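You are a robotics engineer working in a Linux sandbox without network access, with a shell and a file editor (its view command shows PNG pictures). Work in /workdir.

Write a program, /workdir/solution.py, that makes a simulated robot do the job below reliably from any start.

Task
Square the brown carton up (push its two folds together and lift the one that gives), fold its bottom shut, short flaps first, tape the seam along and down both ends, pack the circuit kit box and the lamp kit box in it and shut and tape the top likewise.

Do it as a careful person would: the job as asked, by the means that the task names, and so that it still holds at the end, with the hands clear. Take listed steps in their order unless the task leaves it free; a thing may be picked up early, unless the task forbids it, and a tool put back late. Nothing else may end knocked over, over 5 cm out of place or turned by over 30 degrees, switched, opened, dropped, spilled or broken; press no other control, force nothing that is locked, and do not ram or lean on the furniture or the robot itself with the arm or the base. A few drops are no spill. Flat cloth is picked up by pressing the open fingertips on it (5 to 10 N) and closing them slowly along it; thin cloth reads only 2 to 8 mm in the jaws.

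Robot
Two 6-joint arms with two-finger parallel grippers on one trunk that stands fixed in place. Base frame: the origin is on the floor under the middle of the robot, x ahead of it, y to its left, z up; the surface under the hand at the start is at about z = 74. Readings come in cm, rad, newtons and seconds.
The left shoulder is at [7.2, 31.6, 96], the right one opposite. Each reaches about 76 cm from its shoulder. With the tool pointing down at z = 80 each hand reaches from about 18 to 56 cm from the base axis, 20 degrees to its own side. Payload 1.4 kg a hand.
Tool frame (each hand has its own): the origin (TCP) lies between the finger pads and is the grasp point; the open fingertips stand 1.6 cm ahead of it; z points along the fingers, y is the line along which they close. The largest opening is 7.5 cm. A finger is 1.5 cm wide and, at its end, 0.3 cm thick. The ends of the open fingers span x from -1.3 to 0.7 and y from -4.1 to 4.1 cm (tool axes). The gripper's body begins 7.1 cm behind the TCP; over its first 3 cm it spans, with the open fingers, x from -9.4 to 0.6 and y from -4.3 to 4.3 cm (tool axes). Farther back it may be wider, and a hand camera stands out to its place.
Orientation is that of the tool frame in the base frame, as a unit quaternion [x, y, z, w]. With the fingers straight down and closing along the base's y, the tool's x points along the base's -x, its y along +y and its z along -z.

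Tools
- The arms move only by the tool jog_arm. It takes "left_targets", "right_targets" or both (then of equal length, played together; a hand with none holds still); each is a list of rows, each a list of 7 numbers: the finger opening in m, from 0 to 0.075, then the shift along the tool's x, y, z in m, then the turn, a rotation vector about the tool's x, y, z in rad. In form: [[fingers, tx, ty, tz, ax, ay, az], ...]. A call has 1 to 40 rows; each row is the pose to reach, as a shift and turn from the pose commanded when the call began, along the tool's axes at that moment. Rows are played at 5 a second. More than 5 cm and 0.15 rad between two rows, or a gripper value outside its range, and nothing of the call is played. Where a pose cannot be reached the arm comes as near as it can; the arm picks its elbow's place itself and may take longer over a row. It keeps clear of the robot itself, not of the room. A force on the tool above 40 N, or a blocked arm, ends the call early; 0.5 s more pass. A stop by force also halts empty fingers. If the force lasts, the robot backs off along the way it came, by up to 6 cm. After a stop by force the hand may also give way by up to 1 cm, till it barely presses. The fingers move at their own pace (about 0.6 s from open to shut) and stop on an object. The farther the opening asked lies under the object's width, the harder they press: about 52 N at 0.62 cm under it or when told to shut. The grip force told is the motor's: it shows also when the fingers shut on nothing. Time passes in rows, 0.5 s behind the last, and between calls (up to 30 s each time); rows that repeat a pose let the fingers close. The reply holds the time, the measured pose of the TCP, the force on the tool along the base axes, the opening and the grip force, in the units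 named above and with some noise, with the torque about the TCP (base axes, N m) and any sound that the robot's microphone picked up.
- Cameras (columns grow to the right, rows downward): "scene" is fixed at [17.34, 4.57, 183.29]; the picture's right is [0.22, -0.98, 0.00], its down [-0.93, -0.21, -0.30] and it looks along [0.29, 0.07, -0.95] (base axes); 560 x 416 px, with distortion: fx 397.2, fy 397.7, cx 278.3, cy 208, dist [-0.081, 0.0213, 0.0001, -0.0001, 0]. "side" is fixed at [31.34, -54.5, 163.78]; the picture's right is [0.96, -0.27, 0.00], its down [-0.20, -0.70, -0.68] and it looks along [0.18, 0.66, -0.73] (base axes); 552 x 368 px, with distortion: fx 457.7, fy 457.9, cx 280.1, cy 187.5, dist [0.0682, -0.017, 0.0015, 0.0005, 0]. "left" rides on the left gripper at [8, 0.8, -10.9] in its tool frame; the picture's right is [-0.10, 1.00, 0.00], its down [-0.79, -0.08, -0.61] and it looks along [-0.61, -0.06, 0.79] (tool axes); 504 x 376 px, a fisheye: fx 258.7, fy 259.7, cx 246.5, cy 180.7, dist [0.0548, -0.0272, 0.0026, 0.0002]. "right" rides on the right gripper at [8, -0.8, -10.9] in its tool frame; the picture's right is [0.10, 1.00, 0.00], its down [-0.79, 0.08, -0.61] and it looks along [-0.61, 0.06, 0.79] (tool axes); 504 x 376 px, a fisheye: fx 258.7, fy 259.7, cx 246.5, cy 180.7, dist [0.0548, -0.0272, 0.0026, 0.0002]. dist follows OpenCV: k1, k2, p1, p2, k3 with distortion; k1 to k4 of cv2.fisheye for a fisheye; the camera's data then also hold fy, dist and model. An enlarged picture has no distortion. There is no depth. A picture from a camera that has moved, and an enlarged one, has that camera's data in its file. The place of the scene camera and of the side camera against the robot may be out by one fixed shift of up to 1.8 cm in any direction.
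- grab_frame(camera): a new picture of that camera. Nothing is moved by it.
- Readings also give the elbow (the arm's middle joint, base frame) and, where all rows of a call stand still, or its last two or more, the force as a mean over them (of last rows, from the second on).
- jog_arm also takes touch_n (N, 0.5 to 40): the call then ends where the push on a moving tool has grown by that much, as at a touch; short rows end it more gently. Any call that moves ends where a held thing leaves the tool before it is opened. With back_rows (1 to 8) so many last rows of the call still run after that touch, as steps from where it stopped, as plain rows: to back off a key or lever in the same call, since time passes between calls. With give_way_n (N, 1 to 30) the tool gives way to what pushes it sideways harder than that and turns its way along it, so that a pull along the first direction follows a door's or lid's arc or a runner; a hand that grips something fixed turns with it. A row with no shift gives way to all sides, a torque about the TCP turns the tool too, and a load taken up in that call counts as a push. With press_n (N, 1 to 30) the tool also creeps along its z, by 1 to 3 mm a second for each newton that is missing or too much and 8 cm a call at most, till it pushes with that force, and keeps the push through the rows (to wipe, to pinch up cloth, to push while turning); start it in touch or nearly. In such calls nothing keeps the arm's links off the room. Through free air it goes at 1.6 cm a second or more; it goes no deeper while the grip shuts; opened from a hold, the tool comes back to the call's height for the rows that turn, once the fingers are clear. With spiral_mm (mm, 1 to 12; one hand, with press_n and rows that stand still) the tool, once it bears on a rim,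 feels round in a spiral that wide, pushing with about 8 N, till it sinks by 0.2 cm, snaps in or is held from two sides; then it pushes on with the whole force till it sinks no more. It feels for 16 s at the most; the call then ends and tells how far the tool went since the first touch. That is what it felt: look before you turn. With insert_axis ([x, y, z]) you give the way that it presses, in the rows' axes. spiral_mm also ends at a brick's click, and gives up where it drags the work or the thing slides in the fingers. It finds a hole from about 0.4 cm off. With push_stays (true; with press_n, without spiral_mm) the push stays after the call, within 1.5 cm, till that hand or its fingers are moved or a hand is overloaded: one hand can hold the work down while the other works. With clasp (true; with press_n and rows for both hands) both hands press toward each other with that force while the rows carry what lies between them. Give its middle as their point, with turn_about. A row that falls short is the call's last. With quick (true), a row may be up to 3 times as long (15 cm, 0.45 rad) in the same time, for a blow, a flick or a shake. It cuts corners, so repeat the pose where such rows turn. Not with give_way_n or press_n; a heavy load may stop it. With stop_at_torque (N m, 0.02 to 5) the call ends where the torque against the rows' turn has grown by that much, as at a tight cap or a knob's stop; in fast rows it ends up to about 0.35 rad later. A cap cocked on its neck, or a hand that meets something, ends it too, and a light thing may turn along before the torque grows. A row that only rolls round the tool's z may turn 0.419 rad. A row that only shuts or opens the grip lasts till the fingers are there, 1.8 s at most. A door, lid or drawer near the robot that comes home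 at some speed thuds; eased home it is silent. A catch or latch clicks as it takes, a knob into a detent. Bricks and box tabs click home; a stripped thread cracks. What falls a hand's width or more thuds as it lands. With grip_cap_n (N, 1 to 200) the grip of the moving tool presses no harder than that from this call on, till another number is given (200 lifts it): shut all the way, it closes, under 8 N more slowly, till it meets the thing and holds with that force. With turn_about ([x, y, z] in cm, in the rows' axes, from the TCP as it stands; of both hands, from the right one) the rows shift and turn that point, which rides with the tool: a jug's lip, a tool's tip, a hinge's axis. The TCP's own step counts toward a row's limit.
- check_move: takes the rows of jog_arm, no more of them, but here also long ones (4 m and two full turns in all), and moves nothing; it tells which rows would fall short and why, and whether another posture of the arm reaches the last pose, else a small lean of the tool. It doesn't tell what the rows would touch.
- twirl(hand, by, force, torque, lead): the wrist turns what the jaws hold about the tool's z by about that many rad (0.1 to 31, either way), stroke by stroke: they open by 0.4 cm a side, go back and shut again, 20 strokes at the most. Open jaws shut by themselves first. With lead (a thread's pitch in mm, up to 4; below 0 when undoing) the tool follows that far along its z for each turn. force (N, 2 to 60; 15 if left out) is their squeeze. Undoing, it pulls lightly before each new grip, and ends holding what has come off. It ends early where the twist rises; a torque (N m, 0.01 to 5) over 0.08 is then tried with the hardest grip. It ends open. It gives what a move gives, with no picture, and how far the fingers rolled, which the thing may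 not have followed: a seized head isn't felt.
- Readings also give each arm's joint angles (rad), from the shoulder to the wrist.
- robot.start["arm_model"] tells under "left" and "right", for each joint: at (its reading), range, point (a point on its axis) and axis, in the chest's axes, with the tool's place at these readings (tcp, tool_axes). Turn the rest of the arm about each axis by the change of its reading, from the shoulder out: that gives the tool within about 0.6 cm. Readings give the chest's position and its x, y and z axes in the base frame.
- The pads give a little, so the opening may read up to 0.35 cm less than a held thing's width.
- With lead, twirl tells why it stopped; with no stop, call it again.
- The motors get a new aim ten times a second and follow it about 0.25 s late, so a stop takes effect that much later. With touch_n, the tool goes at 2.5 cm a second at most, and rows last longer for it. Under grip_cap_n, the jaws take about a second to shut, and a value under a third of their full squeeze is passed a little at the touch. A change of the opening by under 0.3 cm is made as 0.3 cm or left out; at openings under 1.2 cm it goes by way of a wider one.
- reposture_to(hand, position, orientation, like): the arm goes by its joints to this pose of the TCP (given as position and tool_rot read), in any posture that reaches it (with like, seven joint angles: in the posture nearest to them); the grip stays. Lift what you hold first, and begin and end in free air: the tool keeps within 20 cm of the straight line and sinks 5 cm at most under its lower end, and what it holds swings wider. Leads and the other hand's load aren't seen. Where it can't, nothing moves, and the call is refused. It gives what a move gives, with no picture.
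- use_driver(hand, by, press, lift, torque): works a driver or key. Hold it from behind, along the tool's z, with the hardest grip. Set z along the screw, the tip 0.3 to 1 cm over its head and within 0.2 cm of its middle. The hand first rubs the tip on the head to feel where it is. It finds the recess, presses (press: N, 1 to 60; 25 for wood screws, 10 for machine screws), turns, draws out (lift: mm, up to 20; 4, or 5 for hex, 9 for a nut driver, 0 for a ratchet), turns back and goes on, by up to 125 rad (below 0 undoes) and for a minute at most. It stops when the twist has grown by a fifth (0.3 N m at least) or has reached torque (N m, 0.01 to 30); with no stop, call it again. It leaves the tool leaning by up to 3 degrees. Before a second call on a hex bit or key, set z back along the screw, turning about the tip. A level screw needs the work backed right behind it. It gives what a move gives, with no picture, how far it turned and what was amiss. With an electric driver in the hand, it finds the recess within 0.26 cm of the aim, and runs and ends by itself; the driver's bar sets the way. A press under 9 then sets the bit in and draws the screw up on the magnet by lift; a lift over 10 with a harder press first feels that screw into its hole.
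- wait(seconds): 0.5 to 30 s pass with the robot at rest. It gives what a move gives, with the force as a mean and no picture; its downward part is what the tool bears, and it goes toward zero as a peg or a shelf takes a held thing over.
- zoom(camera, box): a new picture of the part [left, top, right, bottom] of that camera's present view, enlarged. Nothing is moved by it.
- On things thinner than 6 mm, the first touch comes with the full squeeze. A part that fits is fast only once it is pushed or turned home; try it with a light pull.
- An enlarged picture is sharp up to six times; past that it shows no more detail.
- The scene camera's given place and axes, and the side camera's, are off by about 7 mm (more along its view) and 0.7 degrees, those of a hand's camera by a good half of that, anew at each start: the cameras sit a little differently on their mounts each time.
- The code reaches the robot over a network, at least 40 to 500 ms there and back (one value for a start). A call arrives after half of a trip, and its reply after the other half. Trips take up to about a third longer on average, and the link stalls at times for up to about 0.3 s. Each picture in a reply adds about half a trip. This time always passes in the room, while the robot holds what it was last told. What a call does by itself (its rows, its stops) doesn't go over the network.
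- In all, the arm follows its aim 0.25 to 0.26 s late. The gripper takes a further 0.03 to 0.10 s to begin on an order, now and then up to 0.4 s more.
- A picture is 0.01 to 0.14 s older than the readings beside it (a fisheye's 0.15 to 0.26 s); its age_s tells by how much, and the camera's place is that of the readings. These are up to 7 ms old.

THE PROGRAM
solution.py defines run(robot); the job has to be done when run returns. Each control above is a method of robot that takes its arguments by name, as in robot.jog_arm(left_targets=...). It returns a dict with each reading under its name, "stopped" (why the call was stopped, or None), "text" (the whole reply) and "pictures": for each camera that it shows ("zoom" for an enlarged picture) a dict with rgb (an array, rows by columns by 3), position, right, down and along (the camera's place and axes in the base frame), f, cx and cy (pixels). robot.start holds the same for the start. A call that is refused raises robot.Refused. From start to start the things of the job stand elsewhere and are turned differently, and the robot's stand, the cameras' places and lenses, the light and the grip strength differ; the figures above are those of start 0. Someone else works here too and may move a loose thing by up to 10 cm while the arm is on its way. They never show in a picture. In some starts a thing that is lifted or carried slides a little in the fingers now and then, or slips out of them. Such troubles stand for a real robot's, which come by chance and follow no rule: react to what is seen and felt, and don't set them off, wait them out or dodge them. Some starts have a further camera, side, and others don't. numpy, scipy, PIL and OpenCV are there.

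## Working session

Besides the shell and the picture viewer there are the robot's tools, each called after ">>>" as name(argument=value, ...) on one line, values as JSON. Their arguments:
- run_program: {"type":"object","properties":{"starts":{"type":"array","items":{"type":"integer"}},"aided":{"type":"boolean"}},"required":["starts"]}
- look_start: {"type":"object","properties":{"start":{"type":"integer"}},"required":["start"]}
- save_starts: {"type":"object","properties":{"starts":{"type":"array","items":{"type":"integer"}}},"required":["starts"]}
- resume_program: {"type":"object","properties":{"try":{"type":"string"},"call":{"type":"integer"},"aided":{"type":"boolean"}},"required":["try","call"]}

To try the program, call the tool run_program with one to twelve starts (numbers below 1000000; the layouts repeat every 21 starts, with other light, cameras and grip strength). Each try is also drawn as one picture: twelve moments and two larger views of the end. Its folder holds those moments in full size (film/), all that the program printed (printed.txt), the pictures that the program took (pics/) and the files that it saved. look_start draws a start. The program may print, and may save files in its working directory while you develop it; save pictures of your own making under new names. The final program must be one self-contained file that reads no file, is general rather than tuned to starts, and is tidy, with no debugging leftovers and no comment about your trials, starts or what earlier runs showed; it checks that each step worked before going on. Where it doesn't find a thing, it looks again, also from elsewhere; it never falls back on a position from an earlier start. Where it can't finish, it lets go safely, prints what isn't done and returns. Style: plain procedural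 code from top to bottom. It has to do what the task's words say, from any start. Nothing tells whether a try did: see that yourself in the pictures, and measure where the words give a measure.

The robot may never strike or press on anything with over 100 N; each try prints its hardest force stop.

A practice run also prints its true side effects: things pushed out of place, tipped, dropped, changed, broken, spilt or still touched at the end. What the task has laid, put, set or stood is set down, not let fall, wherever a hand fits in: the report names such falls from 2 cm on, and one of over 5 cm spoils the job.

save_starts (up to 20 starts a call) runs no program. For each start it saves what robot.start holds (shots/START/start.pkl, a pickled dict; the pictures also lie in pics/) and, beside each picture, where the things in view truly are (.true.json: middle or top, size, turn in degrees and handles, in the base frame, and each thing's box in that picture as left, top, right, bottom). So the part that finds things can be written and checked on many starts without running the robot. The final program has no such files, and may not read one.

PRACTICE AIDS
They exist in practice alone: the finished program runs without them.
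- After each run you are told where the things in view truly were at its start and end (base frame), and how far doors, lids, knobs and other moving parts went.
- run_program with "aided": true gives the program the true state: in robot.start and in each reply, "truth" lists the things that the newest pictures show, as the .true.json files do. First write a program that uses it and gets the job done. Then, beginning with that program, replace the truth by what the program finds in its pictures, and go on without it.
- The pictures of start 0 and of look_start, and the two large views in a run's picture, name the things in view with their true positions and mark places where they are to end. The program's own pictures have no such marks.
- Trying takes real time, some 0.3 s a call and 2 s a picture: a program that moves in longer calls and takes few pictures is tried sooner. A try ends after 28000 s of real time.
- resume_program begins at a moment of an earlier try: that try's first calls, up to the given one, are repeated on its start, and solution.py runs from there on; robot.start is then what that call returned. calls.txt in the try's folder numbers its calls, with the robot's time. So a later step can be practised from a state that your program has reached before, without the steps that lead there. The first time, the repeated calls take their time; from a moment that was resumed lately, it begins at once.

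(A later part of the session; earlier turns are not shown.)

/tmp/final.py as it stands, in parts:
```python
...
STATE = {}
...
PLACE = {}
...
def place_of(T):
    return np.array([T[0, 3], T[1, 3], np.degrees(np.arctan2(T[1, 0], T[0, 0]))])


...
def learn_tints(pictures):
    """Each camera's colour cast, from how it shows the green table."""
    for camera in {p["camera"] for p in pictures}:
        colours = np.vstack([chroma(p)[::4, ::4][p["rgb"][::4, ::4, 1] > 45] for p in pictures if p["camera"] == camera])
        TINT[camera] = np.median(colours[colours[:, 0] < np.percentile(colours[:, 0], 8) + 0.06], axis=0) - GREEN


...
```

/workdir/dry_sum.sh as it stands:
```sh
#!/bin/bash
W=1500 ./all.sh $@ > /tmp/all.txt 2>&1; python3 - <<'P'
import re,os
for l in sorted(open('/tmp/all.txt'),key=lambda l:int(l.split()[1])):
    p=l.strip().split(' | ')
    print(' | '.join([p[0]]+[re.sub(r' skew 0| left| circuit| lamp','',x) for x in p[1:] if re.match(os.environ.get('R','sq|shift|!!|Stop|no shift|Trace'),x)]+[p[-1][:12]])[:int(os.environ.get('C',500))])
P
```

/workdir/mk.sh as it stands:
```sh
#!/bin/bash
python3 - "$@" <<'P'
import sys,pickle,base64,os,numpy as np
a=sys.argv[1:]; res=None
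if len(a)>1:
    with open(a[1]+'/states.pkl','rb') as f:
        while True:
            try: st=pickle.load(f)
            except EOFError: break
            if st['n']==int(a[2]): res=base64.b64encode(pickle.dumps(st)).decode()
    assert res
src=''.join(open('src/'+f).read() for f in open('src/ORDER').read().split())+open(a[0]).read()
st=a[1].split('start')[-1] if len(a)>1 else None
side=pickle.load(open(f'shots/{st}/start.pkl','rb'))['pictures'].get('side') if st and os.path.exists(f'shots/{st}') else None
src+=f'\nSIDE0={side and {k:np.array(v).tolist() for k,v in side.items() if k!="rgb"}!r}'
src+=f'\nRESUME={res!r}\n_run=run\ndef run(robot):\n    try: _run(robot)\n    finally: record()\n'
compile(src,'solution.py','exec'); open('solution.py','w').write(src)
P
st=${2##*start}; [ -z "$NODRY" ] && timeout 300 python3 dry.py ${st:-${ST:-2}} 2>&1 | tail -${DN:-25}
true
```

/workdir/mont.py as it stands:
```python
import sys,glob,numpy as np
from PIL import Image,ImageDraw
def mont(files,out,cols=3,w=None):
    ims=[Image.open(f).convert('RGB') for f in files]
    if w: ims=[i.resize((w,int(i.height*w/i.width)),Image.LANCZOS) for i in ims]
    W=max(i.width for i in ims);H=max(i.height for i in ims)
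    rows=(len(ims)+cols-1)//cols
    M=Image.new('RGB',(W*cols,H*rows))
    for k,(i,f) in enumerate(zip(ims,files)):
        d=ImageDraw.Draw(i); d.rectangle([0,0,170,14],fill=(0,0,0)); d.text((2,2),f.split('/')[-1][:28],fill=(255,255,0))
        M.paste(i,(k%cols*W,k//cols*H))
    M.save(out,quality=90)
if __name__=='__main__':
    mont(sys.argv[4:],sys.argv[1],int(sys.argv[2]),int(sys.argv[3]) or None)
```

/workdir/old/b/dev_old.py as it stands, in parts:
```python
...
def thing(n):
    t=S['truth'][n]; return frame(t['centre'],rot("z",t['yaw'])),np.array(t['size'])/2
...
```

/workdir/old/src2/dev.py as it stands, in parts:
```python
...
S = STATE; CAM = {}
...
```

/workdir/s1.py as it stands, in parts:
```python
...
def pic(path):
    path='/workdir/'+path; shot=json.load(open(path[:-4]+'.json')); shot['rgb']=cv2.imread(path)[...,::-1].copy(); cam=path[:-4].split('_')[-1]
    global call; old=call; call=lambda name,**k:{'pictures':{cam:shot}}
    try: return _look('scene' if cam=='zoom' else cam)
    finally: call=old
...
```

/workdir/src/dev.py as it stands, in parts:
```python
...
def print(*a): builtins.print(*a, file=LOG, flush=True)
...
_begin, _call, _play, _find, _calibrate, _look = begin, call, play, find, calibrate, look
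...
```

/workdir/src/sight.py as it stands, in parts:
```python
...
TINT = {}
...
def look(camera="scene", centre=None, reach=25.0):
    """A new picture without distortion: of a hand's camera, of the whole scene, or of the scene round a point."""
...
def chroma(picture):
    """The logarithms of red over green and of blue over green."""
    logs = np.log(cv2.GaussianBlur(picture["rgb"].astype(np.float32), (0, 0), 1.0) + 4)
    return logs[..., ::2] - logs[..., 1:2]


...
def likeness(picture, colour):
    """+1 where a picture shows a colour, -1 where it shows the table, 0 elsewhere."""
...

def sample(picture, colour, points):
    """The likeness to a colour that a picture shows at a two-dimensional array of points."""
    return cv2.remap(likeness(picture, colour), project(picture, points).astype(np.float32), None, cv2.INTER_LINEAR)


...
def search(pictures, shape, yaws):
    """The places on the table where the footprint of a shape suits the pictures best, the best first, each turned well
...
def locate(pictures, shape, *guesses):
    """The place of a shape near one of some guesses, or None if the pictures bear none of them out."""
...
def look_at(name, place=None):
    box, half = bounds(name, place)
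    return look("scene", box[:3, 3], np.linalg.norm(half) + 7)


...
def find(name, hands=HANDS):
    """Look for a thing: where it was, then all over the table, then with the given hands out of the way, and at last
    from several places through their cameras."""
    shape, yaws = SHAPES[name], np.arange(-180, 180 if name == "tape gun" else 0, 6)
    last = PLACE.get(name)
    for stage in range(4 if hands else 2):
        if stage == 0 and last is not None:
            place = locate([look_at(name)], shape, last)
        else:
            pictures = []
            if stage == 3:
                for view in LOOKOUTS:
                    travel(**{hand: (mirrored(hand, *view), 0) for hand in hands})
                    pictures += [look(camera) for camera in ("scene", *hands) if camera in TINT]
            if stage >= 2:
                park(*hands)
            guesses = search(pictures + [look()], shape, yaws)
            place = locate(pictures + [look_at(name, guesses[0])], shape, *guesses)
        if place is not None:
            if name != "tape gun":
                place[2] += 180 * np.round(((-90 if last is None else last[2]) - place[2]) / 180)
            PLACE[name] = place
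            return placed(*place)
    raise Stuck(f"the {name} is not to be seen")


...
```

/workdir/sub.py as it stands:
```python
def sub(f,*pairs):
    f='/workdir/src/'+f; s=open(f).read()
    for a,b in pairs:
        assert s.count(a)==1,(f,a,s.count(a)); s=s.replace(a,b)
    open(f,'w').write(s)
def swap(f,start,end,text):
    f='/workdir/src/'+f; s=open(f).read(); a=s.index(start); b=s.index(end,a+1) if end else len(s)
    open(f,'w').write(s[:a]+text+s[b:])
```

```bash
cd /workdir && python3 - <<'E'
exec(open('sub.py').read())
sub('sight.py',('''            guesses = search(pictures + [look()], shape, yaws)
            place = locate(pictures + [look_at(name, guesses[0])], shape, *guesses)
''','''            guesses = search(pictures + [look()], shape, yaws)
            close = look_at(name, guesses[0])
            place = locate(pictures + [close], shape, *guesses)
            if place is None and stage >= 2 and name != "carton":
                place = locate([grey_as_table(close, shape)], shape, *guesses)
                print("  grey as table", name, place) #D
'''),('''def sample(picture, colour, points):''','''def grey_as_table(picture, shape):
    """A picture in which outlines count also against what is grey, such as a leaflet or the floor behind a thing."""
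    grey = np.linalg.norm(chroma(picture) - TINT[picture["camera"]], axis=2) < 0.16
    return {**picture, **{colour: np.where(grey, -127, 127 * likeness(picture, colour)).astype(np.int8) for colour in shape}}


def sample(picture, colour, points):'''))
E
for s in runs/*_start14 runs/*_start35 runs/*_start56 runs/*_start77; do [ -f $s/log.txt ] && n=${s:5:3} && [ $n -ge 107 ] && echo "== $s" && grep -E "^(shift|no shift|pack |sq|drag|slide|====|Stopped|fold at)|find .* took" $s/log.txt | cut -c1-170; done; sed -n '/^def make_room/,/^def /p;/^def squaring_place/,/^def /p' src/square.py; grep -n "PLACE\b" /dev/null; cat runs/113_start98/calls.txt | sed -n 50,110p | tr '\n' ';' | cut -c1-1500
```

```text
== runs/107_start56
==== [0] find the things
==== [39] square the carton up
square at 49.9,-24.7,-113.7 -> 52.0,-20.0,-107.0 margin 10
shift circuit kit box left 65.9,-0.4,-41.6 -> 69.0,21.0,41.9 margin 5 h 8.5 p 35 skew 0
drag ((-14, 3, 0), (8, -9, 0)) margin 12
==== [98] stand it bottom up
fold at 48.0,-12.0,-105.0 margin 12.0
==== [107] fold the bottom shut
==== [147] tape the bottom
==== [233] pack the kit boxes
fold at 42.0,-6.0,-125.0 margin 0.2
slide (-1, 60) margin 12
pack circuit kit box right 68 margin -131 [('r', 78, 12), ('r', 68, 12)]
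shift circuit kit box left 68.6,20.9,42.1 -> 51.0,-3.0,13.7 margin 15 h 8.5 p 45 skew -20
[272] find circuit kit box took 3 calls 68.6,20.9,42.1 -> 75.0,25.3,42.0
pack lamp kit box right 68 margin -147 [('r', 78, 12), ('r', 68, 12)]
shift lamp kit box left 78.2,12.5,-179.9 -> 51.0,-3.0,-166.3 margin 14 h 2.5 p 35 skew 0
pack lamp kit box right 68 margin 7 [('r', 78, 12), ('r', 68, 12)]
pack circuit kit box right 68 margin -169 [('r', 78, 12), ('r', 68, 12)]
shift circuit kit box left 75.0,25.3,42.0 -> 51.0,-3.0,13.7 margin 16 h 2.5 p 35 skew -20
pack circuit kit box right 68 margin 4 [('r', 78, 12), ('r', 68, 12)]
fold at 44.0,-22.0,-95.0 margin 12.0
slide (-1, 60) margin 12
==== [364] fold the top shut
==== [405] tape the top
== runs/111_start77
==== [0] find the things
==== [39] square the carton up
square at 50.1,-24.7,-114.0 -> 52.0,-20.0,-107.0 margin 10
shift circuit kit box right 66.1,-0.7,-41.9 -> 69.0,-33.0,47.3 margin 4 h 5.5 p 28 skew 20
drag ((-14, -3, 0), (8, -3, 0)) margin 12
==== [98] stand it bottom up
fold at 47.0,-14.0,-105.0 margin 12.0
==== [107] fold the bottom shut
==== [147] tape the bottom
==== [227] pack the kit boxes
fold at 40.0,-8.0,-125.0 margin -0.6
slide (-1, 60) margin 12
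pack circuit kit box right 68 margin -48 [('r', 78, 12), ('r', 68, 12)]
no shift circuit kit box -1
shift lamp kit box left 78.7,12.2,-0.0 -> 51.0,-3.0,13.7 margin 15 h 2.5 p 35 skew 0
pack lamp kit box right 68 margin 3 [('r', 78, 12), ('r', 68, 12)]
pack circuit kit box right 68 margin -48 [('r', 78, 12), ('r', 68, 12)]
no shift circuit kit box -1
slide (-1, 60) margin 12
pack circuit kit box right 68 margin -48 [('r', 78, 12), ('r', 68, 12)]
shift circuit kit box right 69.8,-32.7,48.3 -> 57.0,-30.0,25.0 margin 15 h 2.5 p 35 skew 0
pack circuit kit box right 68 margin 12 [('r', 78, 12), ('r', 68, 12)]
fold at 46.0,-16.0,-95.0 margin 12.0
slide (-1, 60) margin 12
==== [360] fold the top shut
==== [401] tape the top
def squaring_place(tries):
    """Where the flat carton is best squared up: where it lies, unless a place nearby is much better. A kit box in the way
    counts the more, the more tries at setting it aside it has had; one that is far away counts as fixed."""
    now = PLACE["carton"]
    near = [name for name in KITS if min(np.linalg.norm(PLACE[name][:2] - BASE[hand][:2]) for hand in HANDS) < 69]
    fixed = obstacles("carton", *near)

    def score(place, least):
        C = placed(*place)
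        fits = min(5 * room(at(C, [[-20.5, -2, 0]])) - 7, 5 * distance(rim(C @ frame([-3, 0, 3]), 21.4, 12.7), fixed) + 3)
        for s in (1, 0.7, 0.35):
            if fits > least:
                fits = min(fits, 5 * room(rim(blend(placed(*now), C, s) @ frame([0, 3.5, 0]), 18.4, 9.2)) + 15 - 10 * s)
        if fits > least:
            fits = min(fits, ease("left", backstop_poses(C), 0, fixed, least))
        if fits > least:
            fits = min(fits, 3 + ease("right", [cage(C, 20, 1, 10)[0], opened(C, 90)[0], opened(C @ SLID, 135)[0]], 7.5, fixed, least - 3))
        for out in (0, 6):
            if fits > least:
                fits = min(fits, out + ease("right", [frame(-out * C[:3, 1]) @ C @ LYING @ FIRST_PINCH], 4, fixed, least - out))
        return fits - sum(1.5 + 3 * tries[name] if name in near else 20 for name in KITS if fits > least and in_the_way(bounds(name), place) > 0.6)

    options = [(3 + np.hypot(x - now[0], y - now[1]) / 8 + abs(yaw - now[2]) / 30, (x, y, yaw))
               for x in range(42, 59, 2) for y in range(-26, 12, 2) for yaw in range(-135, -65, 7)]
    place, fits = choose([(0, tuple(now))] + options, score)
    print("square at", f1(now), "->", f1(place), "margin", round(fits)) #D
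    return np.array(place, float)


def make_room(place, tries):
def make_room(place, tries):
    """Set aside the kit boxes that are in the way of the carton and of the left hand; tell whether the way is free."""
    for name in sorted(KITS, key=lambda name: -np.linalg.norm(PLACE[name][:2] - place[:2])):
        if in_the_way(bounds(name), place) > 0.7:
            tries[name] += 1
            shift_kit(name, lambda name, spot: 8 * in_the_way(bounds(name, spot), place) + in_work_area(spot))
    return all(in_the_way(bounds(name), place) <= 0.7 for name in KITS)


def drag(place):
50 100.5 s jog_arm;51 103.1 s jog_arm;52 104.1 s reposture_to;53 106.0 s jog_arm;54 111.9 s jog_arm;55 114.9 s jog_arm;56 115.2 s zoom;57 118.4 s jog_arm;58 118.7 s zoom;59 119.2 s zoom;60 122.9 s zoom;61 134.5 s jog_arm;62 134.8 s zoom;63 135.2 s grab_frame;64 137.1 s jog_arm;65 140.2 s jog_arm;66 143.4 s jog_arm;67 150.5 s jog_arm;68 152.2 s jog_arm;69 153.2 s jog_arm;70 155.0 s jog_arm;71 156.8 s jog_arm;72 161.4 s jog_arm;73 161.7 s zoom;74 162.1 s zoom;75 162.8 s zoom;76 163.2 s zoom;77 163.7 s zoom;78 170.2 s jog_arm;79 170.4 s zoom;80 170.9 s zoom;81 173.0 s jog_arm;82 175.2 s jog_arm;83 176.8 s jog_arm;84 178.4 s jog_arm;85 180.0 s jog_arm;86 181.1 s jog_arm;87 183.4 s jog_arm;88 189.3 s jog_arm;89 189.6 s zoom;90 195.3 s jog_arm;91 195.6 s zoom;92 196.0 s zoom;93 197.8 s jog_arm;94 200.0 s jog_arm;95 201.8 s jog_arm;96 203.0 s jog_arm;97 204.1 s jog_arm;98 205.3 s jog_arm;99 208.1 s jog_arm;100 210.1 s jog_arm;101 211.9 s jog_arm;102 213.4 s jog_arm;103 215.1 s jog_arm;104 217.8 s jog_arm;105 221.7 s jog_arm;106 224.1 s jog_arm;107 226.4 s jog_arm;108 228.8 s jog_arm;109 230.6 s jog_arm;110 232.4 s jog_arm;
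```

```bash
cd /workdir && ls runs/113_start98/pics/*.png | head -90 | tail -50 | xargs -n1 basename | tr '\n' ' '; P=runs/113_start98/pics; python3 mont.py v/a.jpg 6 280 $(ls $P/*zoom.png | sed -n 10,39p)
```

```text
075_zoom.png 076_zoom.png 079_zoom.png 080_right.png 093_zoom.png 094_zoom.png 095_zoom.png 096_zoom.png 097_zoom.png 100_zoom.png 101_zoom.png 111_zoom.png 114_zoom.png 115_zoom.png 145_zoom.png 146_zoom.png 157_zoom.png 158_zoom.png 172_zoom.png 181_zoom.png 201_zoom.png 202_zoom.png 203_zoom.png 206_zoom.png 207_right.png 211_right.png 214_right.png 220_zoom.png 221_right.png 223_right.png 236_zoom.png 237_right.png 240_zoom.png 241_right.png 246_zoom.png 247_right.png 250_zoom.png 251_right.png 253_zoom.png 254_right.png 256_zoom.png 257_right.png 260_zoom.png 261_right.png 264_zoom.png 265_right.png 275_right.png 288_zoom.png 289_zoom.png 291_left.png 
```

View /workdir/v/a.jpg

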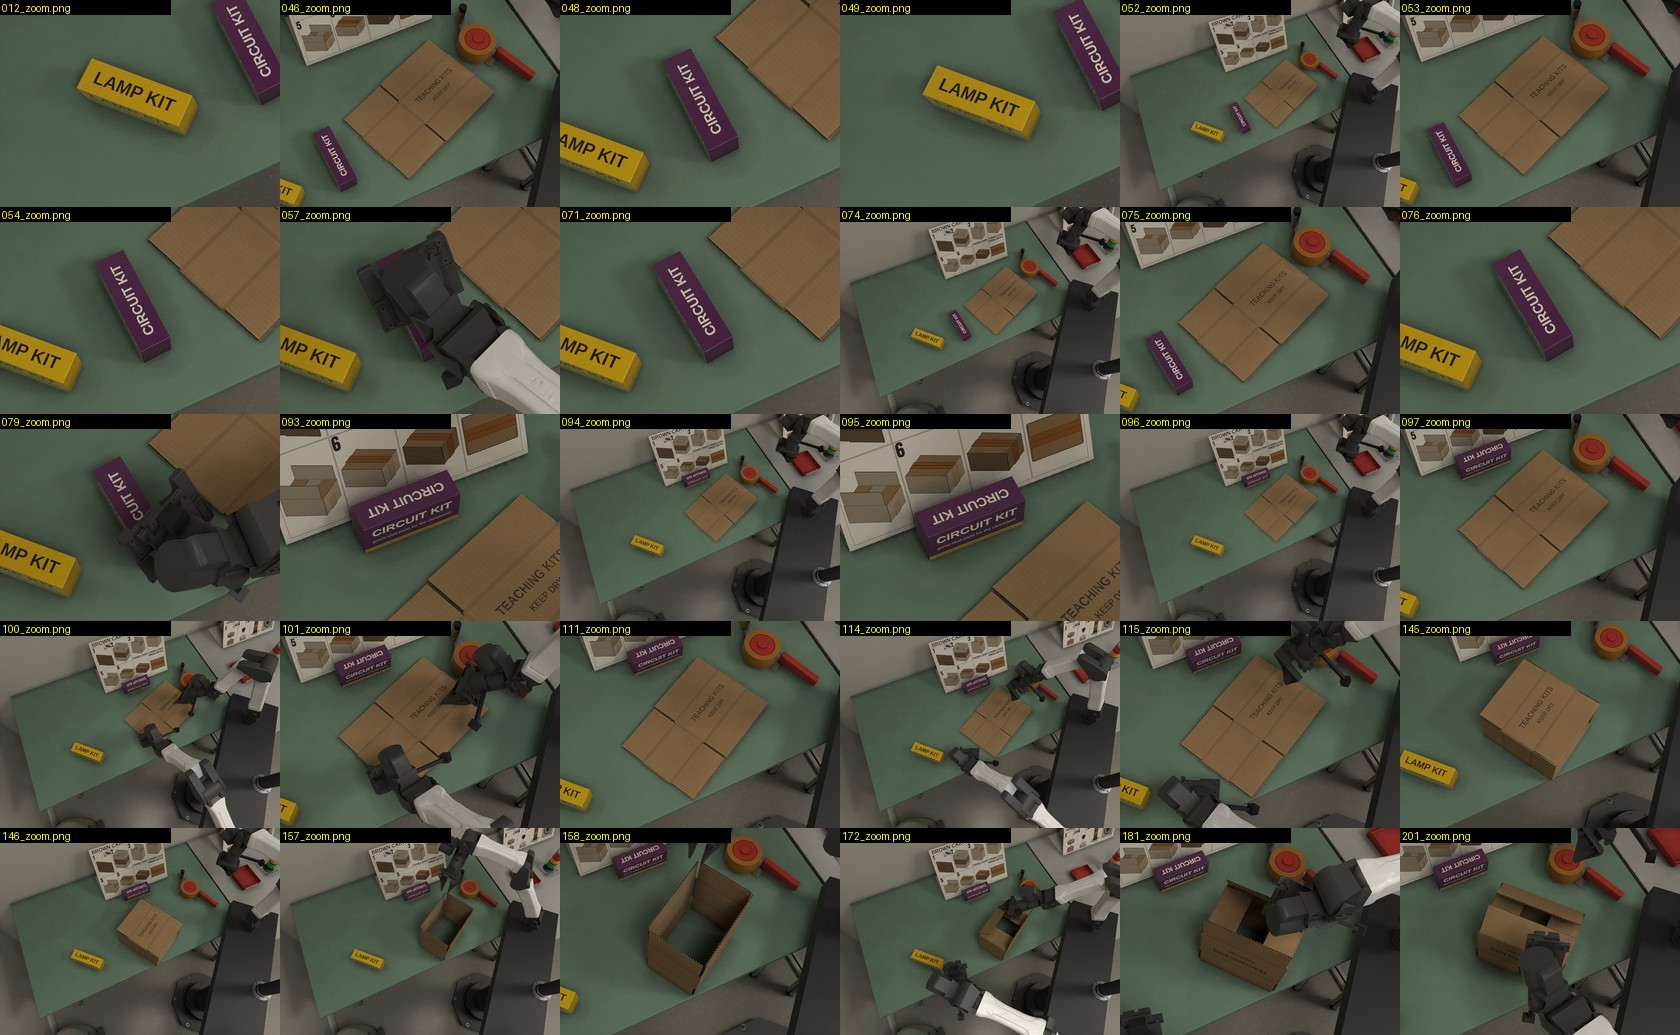

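```bash
cd /workdir && cat > /tmp/k5.py <<'E'
exec(open('/workdir/s1.py').read())
d='runs/113_start98'
fs=sorted(glob.glob(f'/workdir/{d}/pics/*zoom.png'))
STATE['scene']={**json.load(open(f'/workdir/{d}/pics/000_scene.json')),'size':(560,416)}
p0=pic(fs[0][9:]); learn_tints([p0]); S['n']=0
for seq in ((377,378,379,381,382),(399,400,401,403,404)):
    queue=[pic(f'{d}/pics/{n}_zoom.png') for n in seq]
    old=look
    look=lambda *a,**k: queue.pop(0)
    park=lambda *h: None
    PLACE['circuit kit box']=np.array([71.7,-36.6,45.])
    print(place_of(_find('circuit kit box')),len(queue))
    look=old
E
python3 /tmp/k5.py; NODRY=1 ./mk.sh none.py; timeout 300 ./dry_sum.sh 14 | tail -3; rm -rf old/src_114; cp -r src old/src_114; python3 final.py | tail -4; python3 -m py_compile solution.py && echo compiled; diff old/final_113.py solution.py; cp solution.py old/final_114.py
```

```text
[ 71.72 -36.71  44.08] 0
[ 71.72 -36.71  44.07] 0
== 14 sq 49,-23,-114 -> 52,-20,-107 m10 | shift 65,0,-42 -> 66,12,-66 m2 h 2 p 45 | shift 66,12,-66 -> 51,-6,-88 m17 h 2 p 45 | shift 78,13,-180 -> 51,-3,-166 m15 h 2 p 35 | ok 306
unused local lambda least
duplicates: []
prints: ['print(f"Stopped: {trouble}. Not done: {\', \'.join(name for name, _ in steps)}.")']
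lines 2016 longest 181
compiled
535a536,541
> def grey_as_table(picture, shape):
>     """A picture in which outlines count also against what is grey, such as a leaflet or the floor behind a thing."""
>     grey = np.linalg.norm(chroma(picture) - TINT[picture["camera"]], axis=2) < 0.16
>     return {**picture, **{colour: np.where(grey, -127, 127 * likeness(picture, colour)).astype(np.int8) for colour in shape}}
> 
> 
777c783,786
<             place = locate(pictures + [look_at(name, guesses[0])], shape, *guesses)
---
>             close = look_at(name, guesses[0])
>             place = locate(pictures + [close], shape, *guesses)
>             if place is None and stage >= 2 and name != "carton":
>                 place = locate([grey_as_table(close, shape)], shape, *guesses)
```

```bash
cd /workdir && V=1 python3 /tmp/k5.py
```

```text
  locate ['purple'] 0.41,0.65,6.95 1.0
  locate ['purple'] 0.47,0.83,7.93 1.0
  locate ['purple'] 0.75,1.28,11.28 0.32
  locate ['purple'] 1.49,1.09,13.67 0.21
  locate ['purple'] 5.00,5.00,15.00 0.0
  locate ['purple'] 0.38,1.79,13.96 0.38
  locate ['purple'] 0.10,0.16,1.91 1.0
[ 71.72 -36.71  44.08] 0
  locate ['purple'] 0.41,0.64,6.94 1.0
  locate ['purple'] 0.45,0.83,7.86 1.0
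  locate ['purple'] 0.23,0.35,2.02 0.29
  locate ['purple'] 0.75,1.28,11.28 0.32
  locate ['purple'] 5.00,5.00,15.00 0.0
  locate ['purple'] 0.39,1.79,13.96 0.38
  locate ['purple'] 0.10,0.16,1.91 1.0
[ 71.72 -36.71  44.07] 0
```

```bash
cd /workdir && sed -i "s/learn_tints(\[p0\]); S\['n'\]=0/learn_tints([p0]); S['n']=0; TINT['scene']=TINT['scene']-0.015/" /tmp/k5.py && V=1 python3 /tmp/k5.py; grep -c grey_as_table solution.py
```

```text
  locate ['purple'] 0.53,0.87,8.77 1.0
  locate ['purple'] 0.34,0.61,6.09 1.0
  locate ['purple'] 0.24,0.35,2.06 0.3
  locate ['purple'] 0.74,1.29,11.31 0.32
  locate ['purple'] 5.00,5.00,15.00 0.0
  locate ['purple'] 0.38,1.79,13.96 0.39
  locate ['purple'] 0.34,0.61,6.09 1.0
  locate ['purple'] 0.24,0.35,2.06 0.3
  locate ['purple'] 0.73,1.30,11.35 0.3
  locate ['purple'] 5.00,5.00,15.00 0.0
  locate ['purple'] 0.38,1.79,13.96 0.36
  locate ['purple'] 0.05,0.07,0.85 0.85
  grey as table circuit kit box [  71.67  -36.58 -135.  ]
[ 71.67 -36.58  45.  ] 0
  locate ['purple'] 0.53,0.87,8.77 1.0
  locate ['purple'] 0.46,0.83,7.88 1.0
  locate ['purple'] 0.24,0.35,2.06 0.3
  locate ['purple'] 0.74,1.29,11.28 0.31
  locate ['purple'] 5.00,5.00,15.00 0.0
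  locate ['purple'] 0.38,1.79,13.96 0.36
  locate ['purple'] 0.46,0.83,7.90 1.0
  locate ['purple'] 0.75,1.27,11.20 0.3
  locate ['purple'] 0.24,0.35,2.06 0.3
  locate ['purple'] 5.00,5.00,15.00 0.0
  locate ['purple'] 0.38,1.79,13.96 0.39
  locate ['purple'] 0.05,0.07,0.84 0.83
  grey as table circuit kit box [  71.67  -36.58 -135.01]
[ 71.67 -36.58  44.99] 0
2
```

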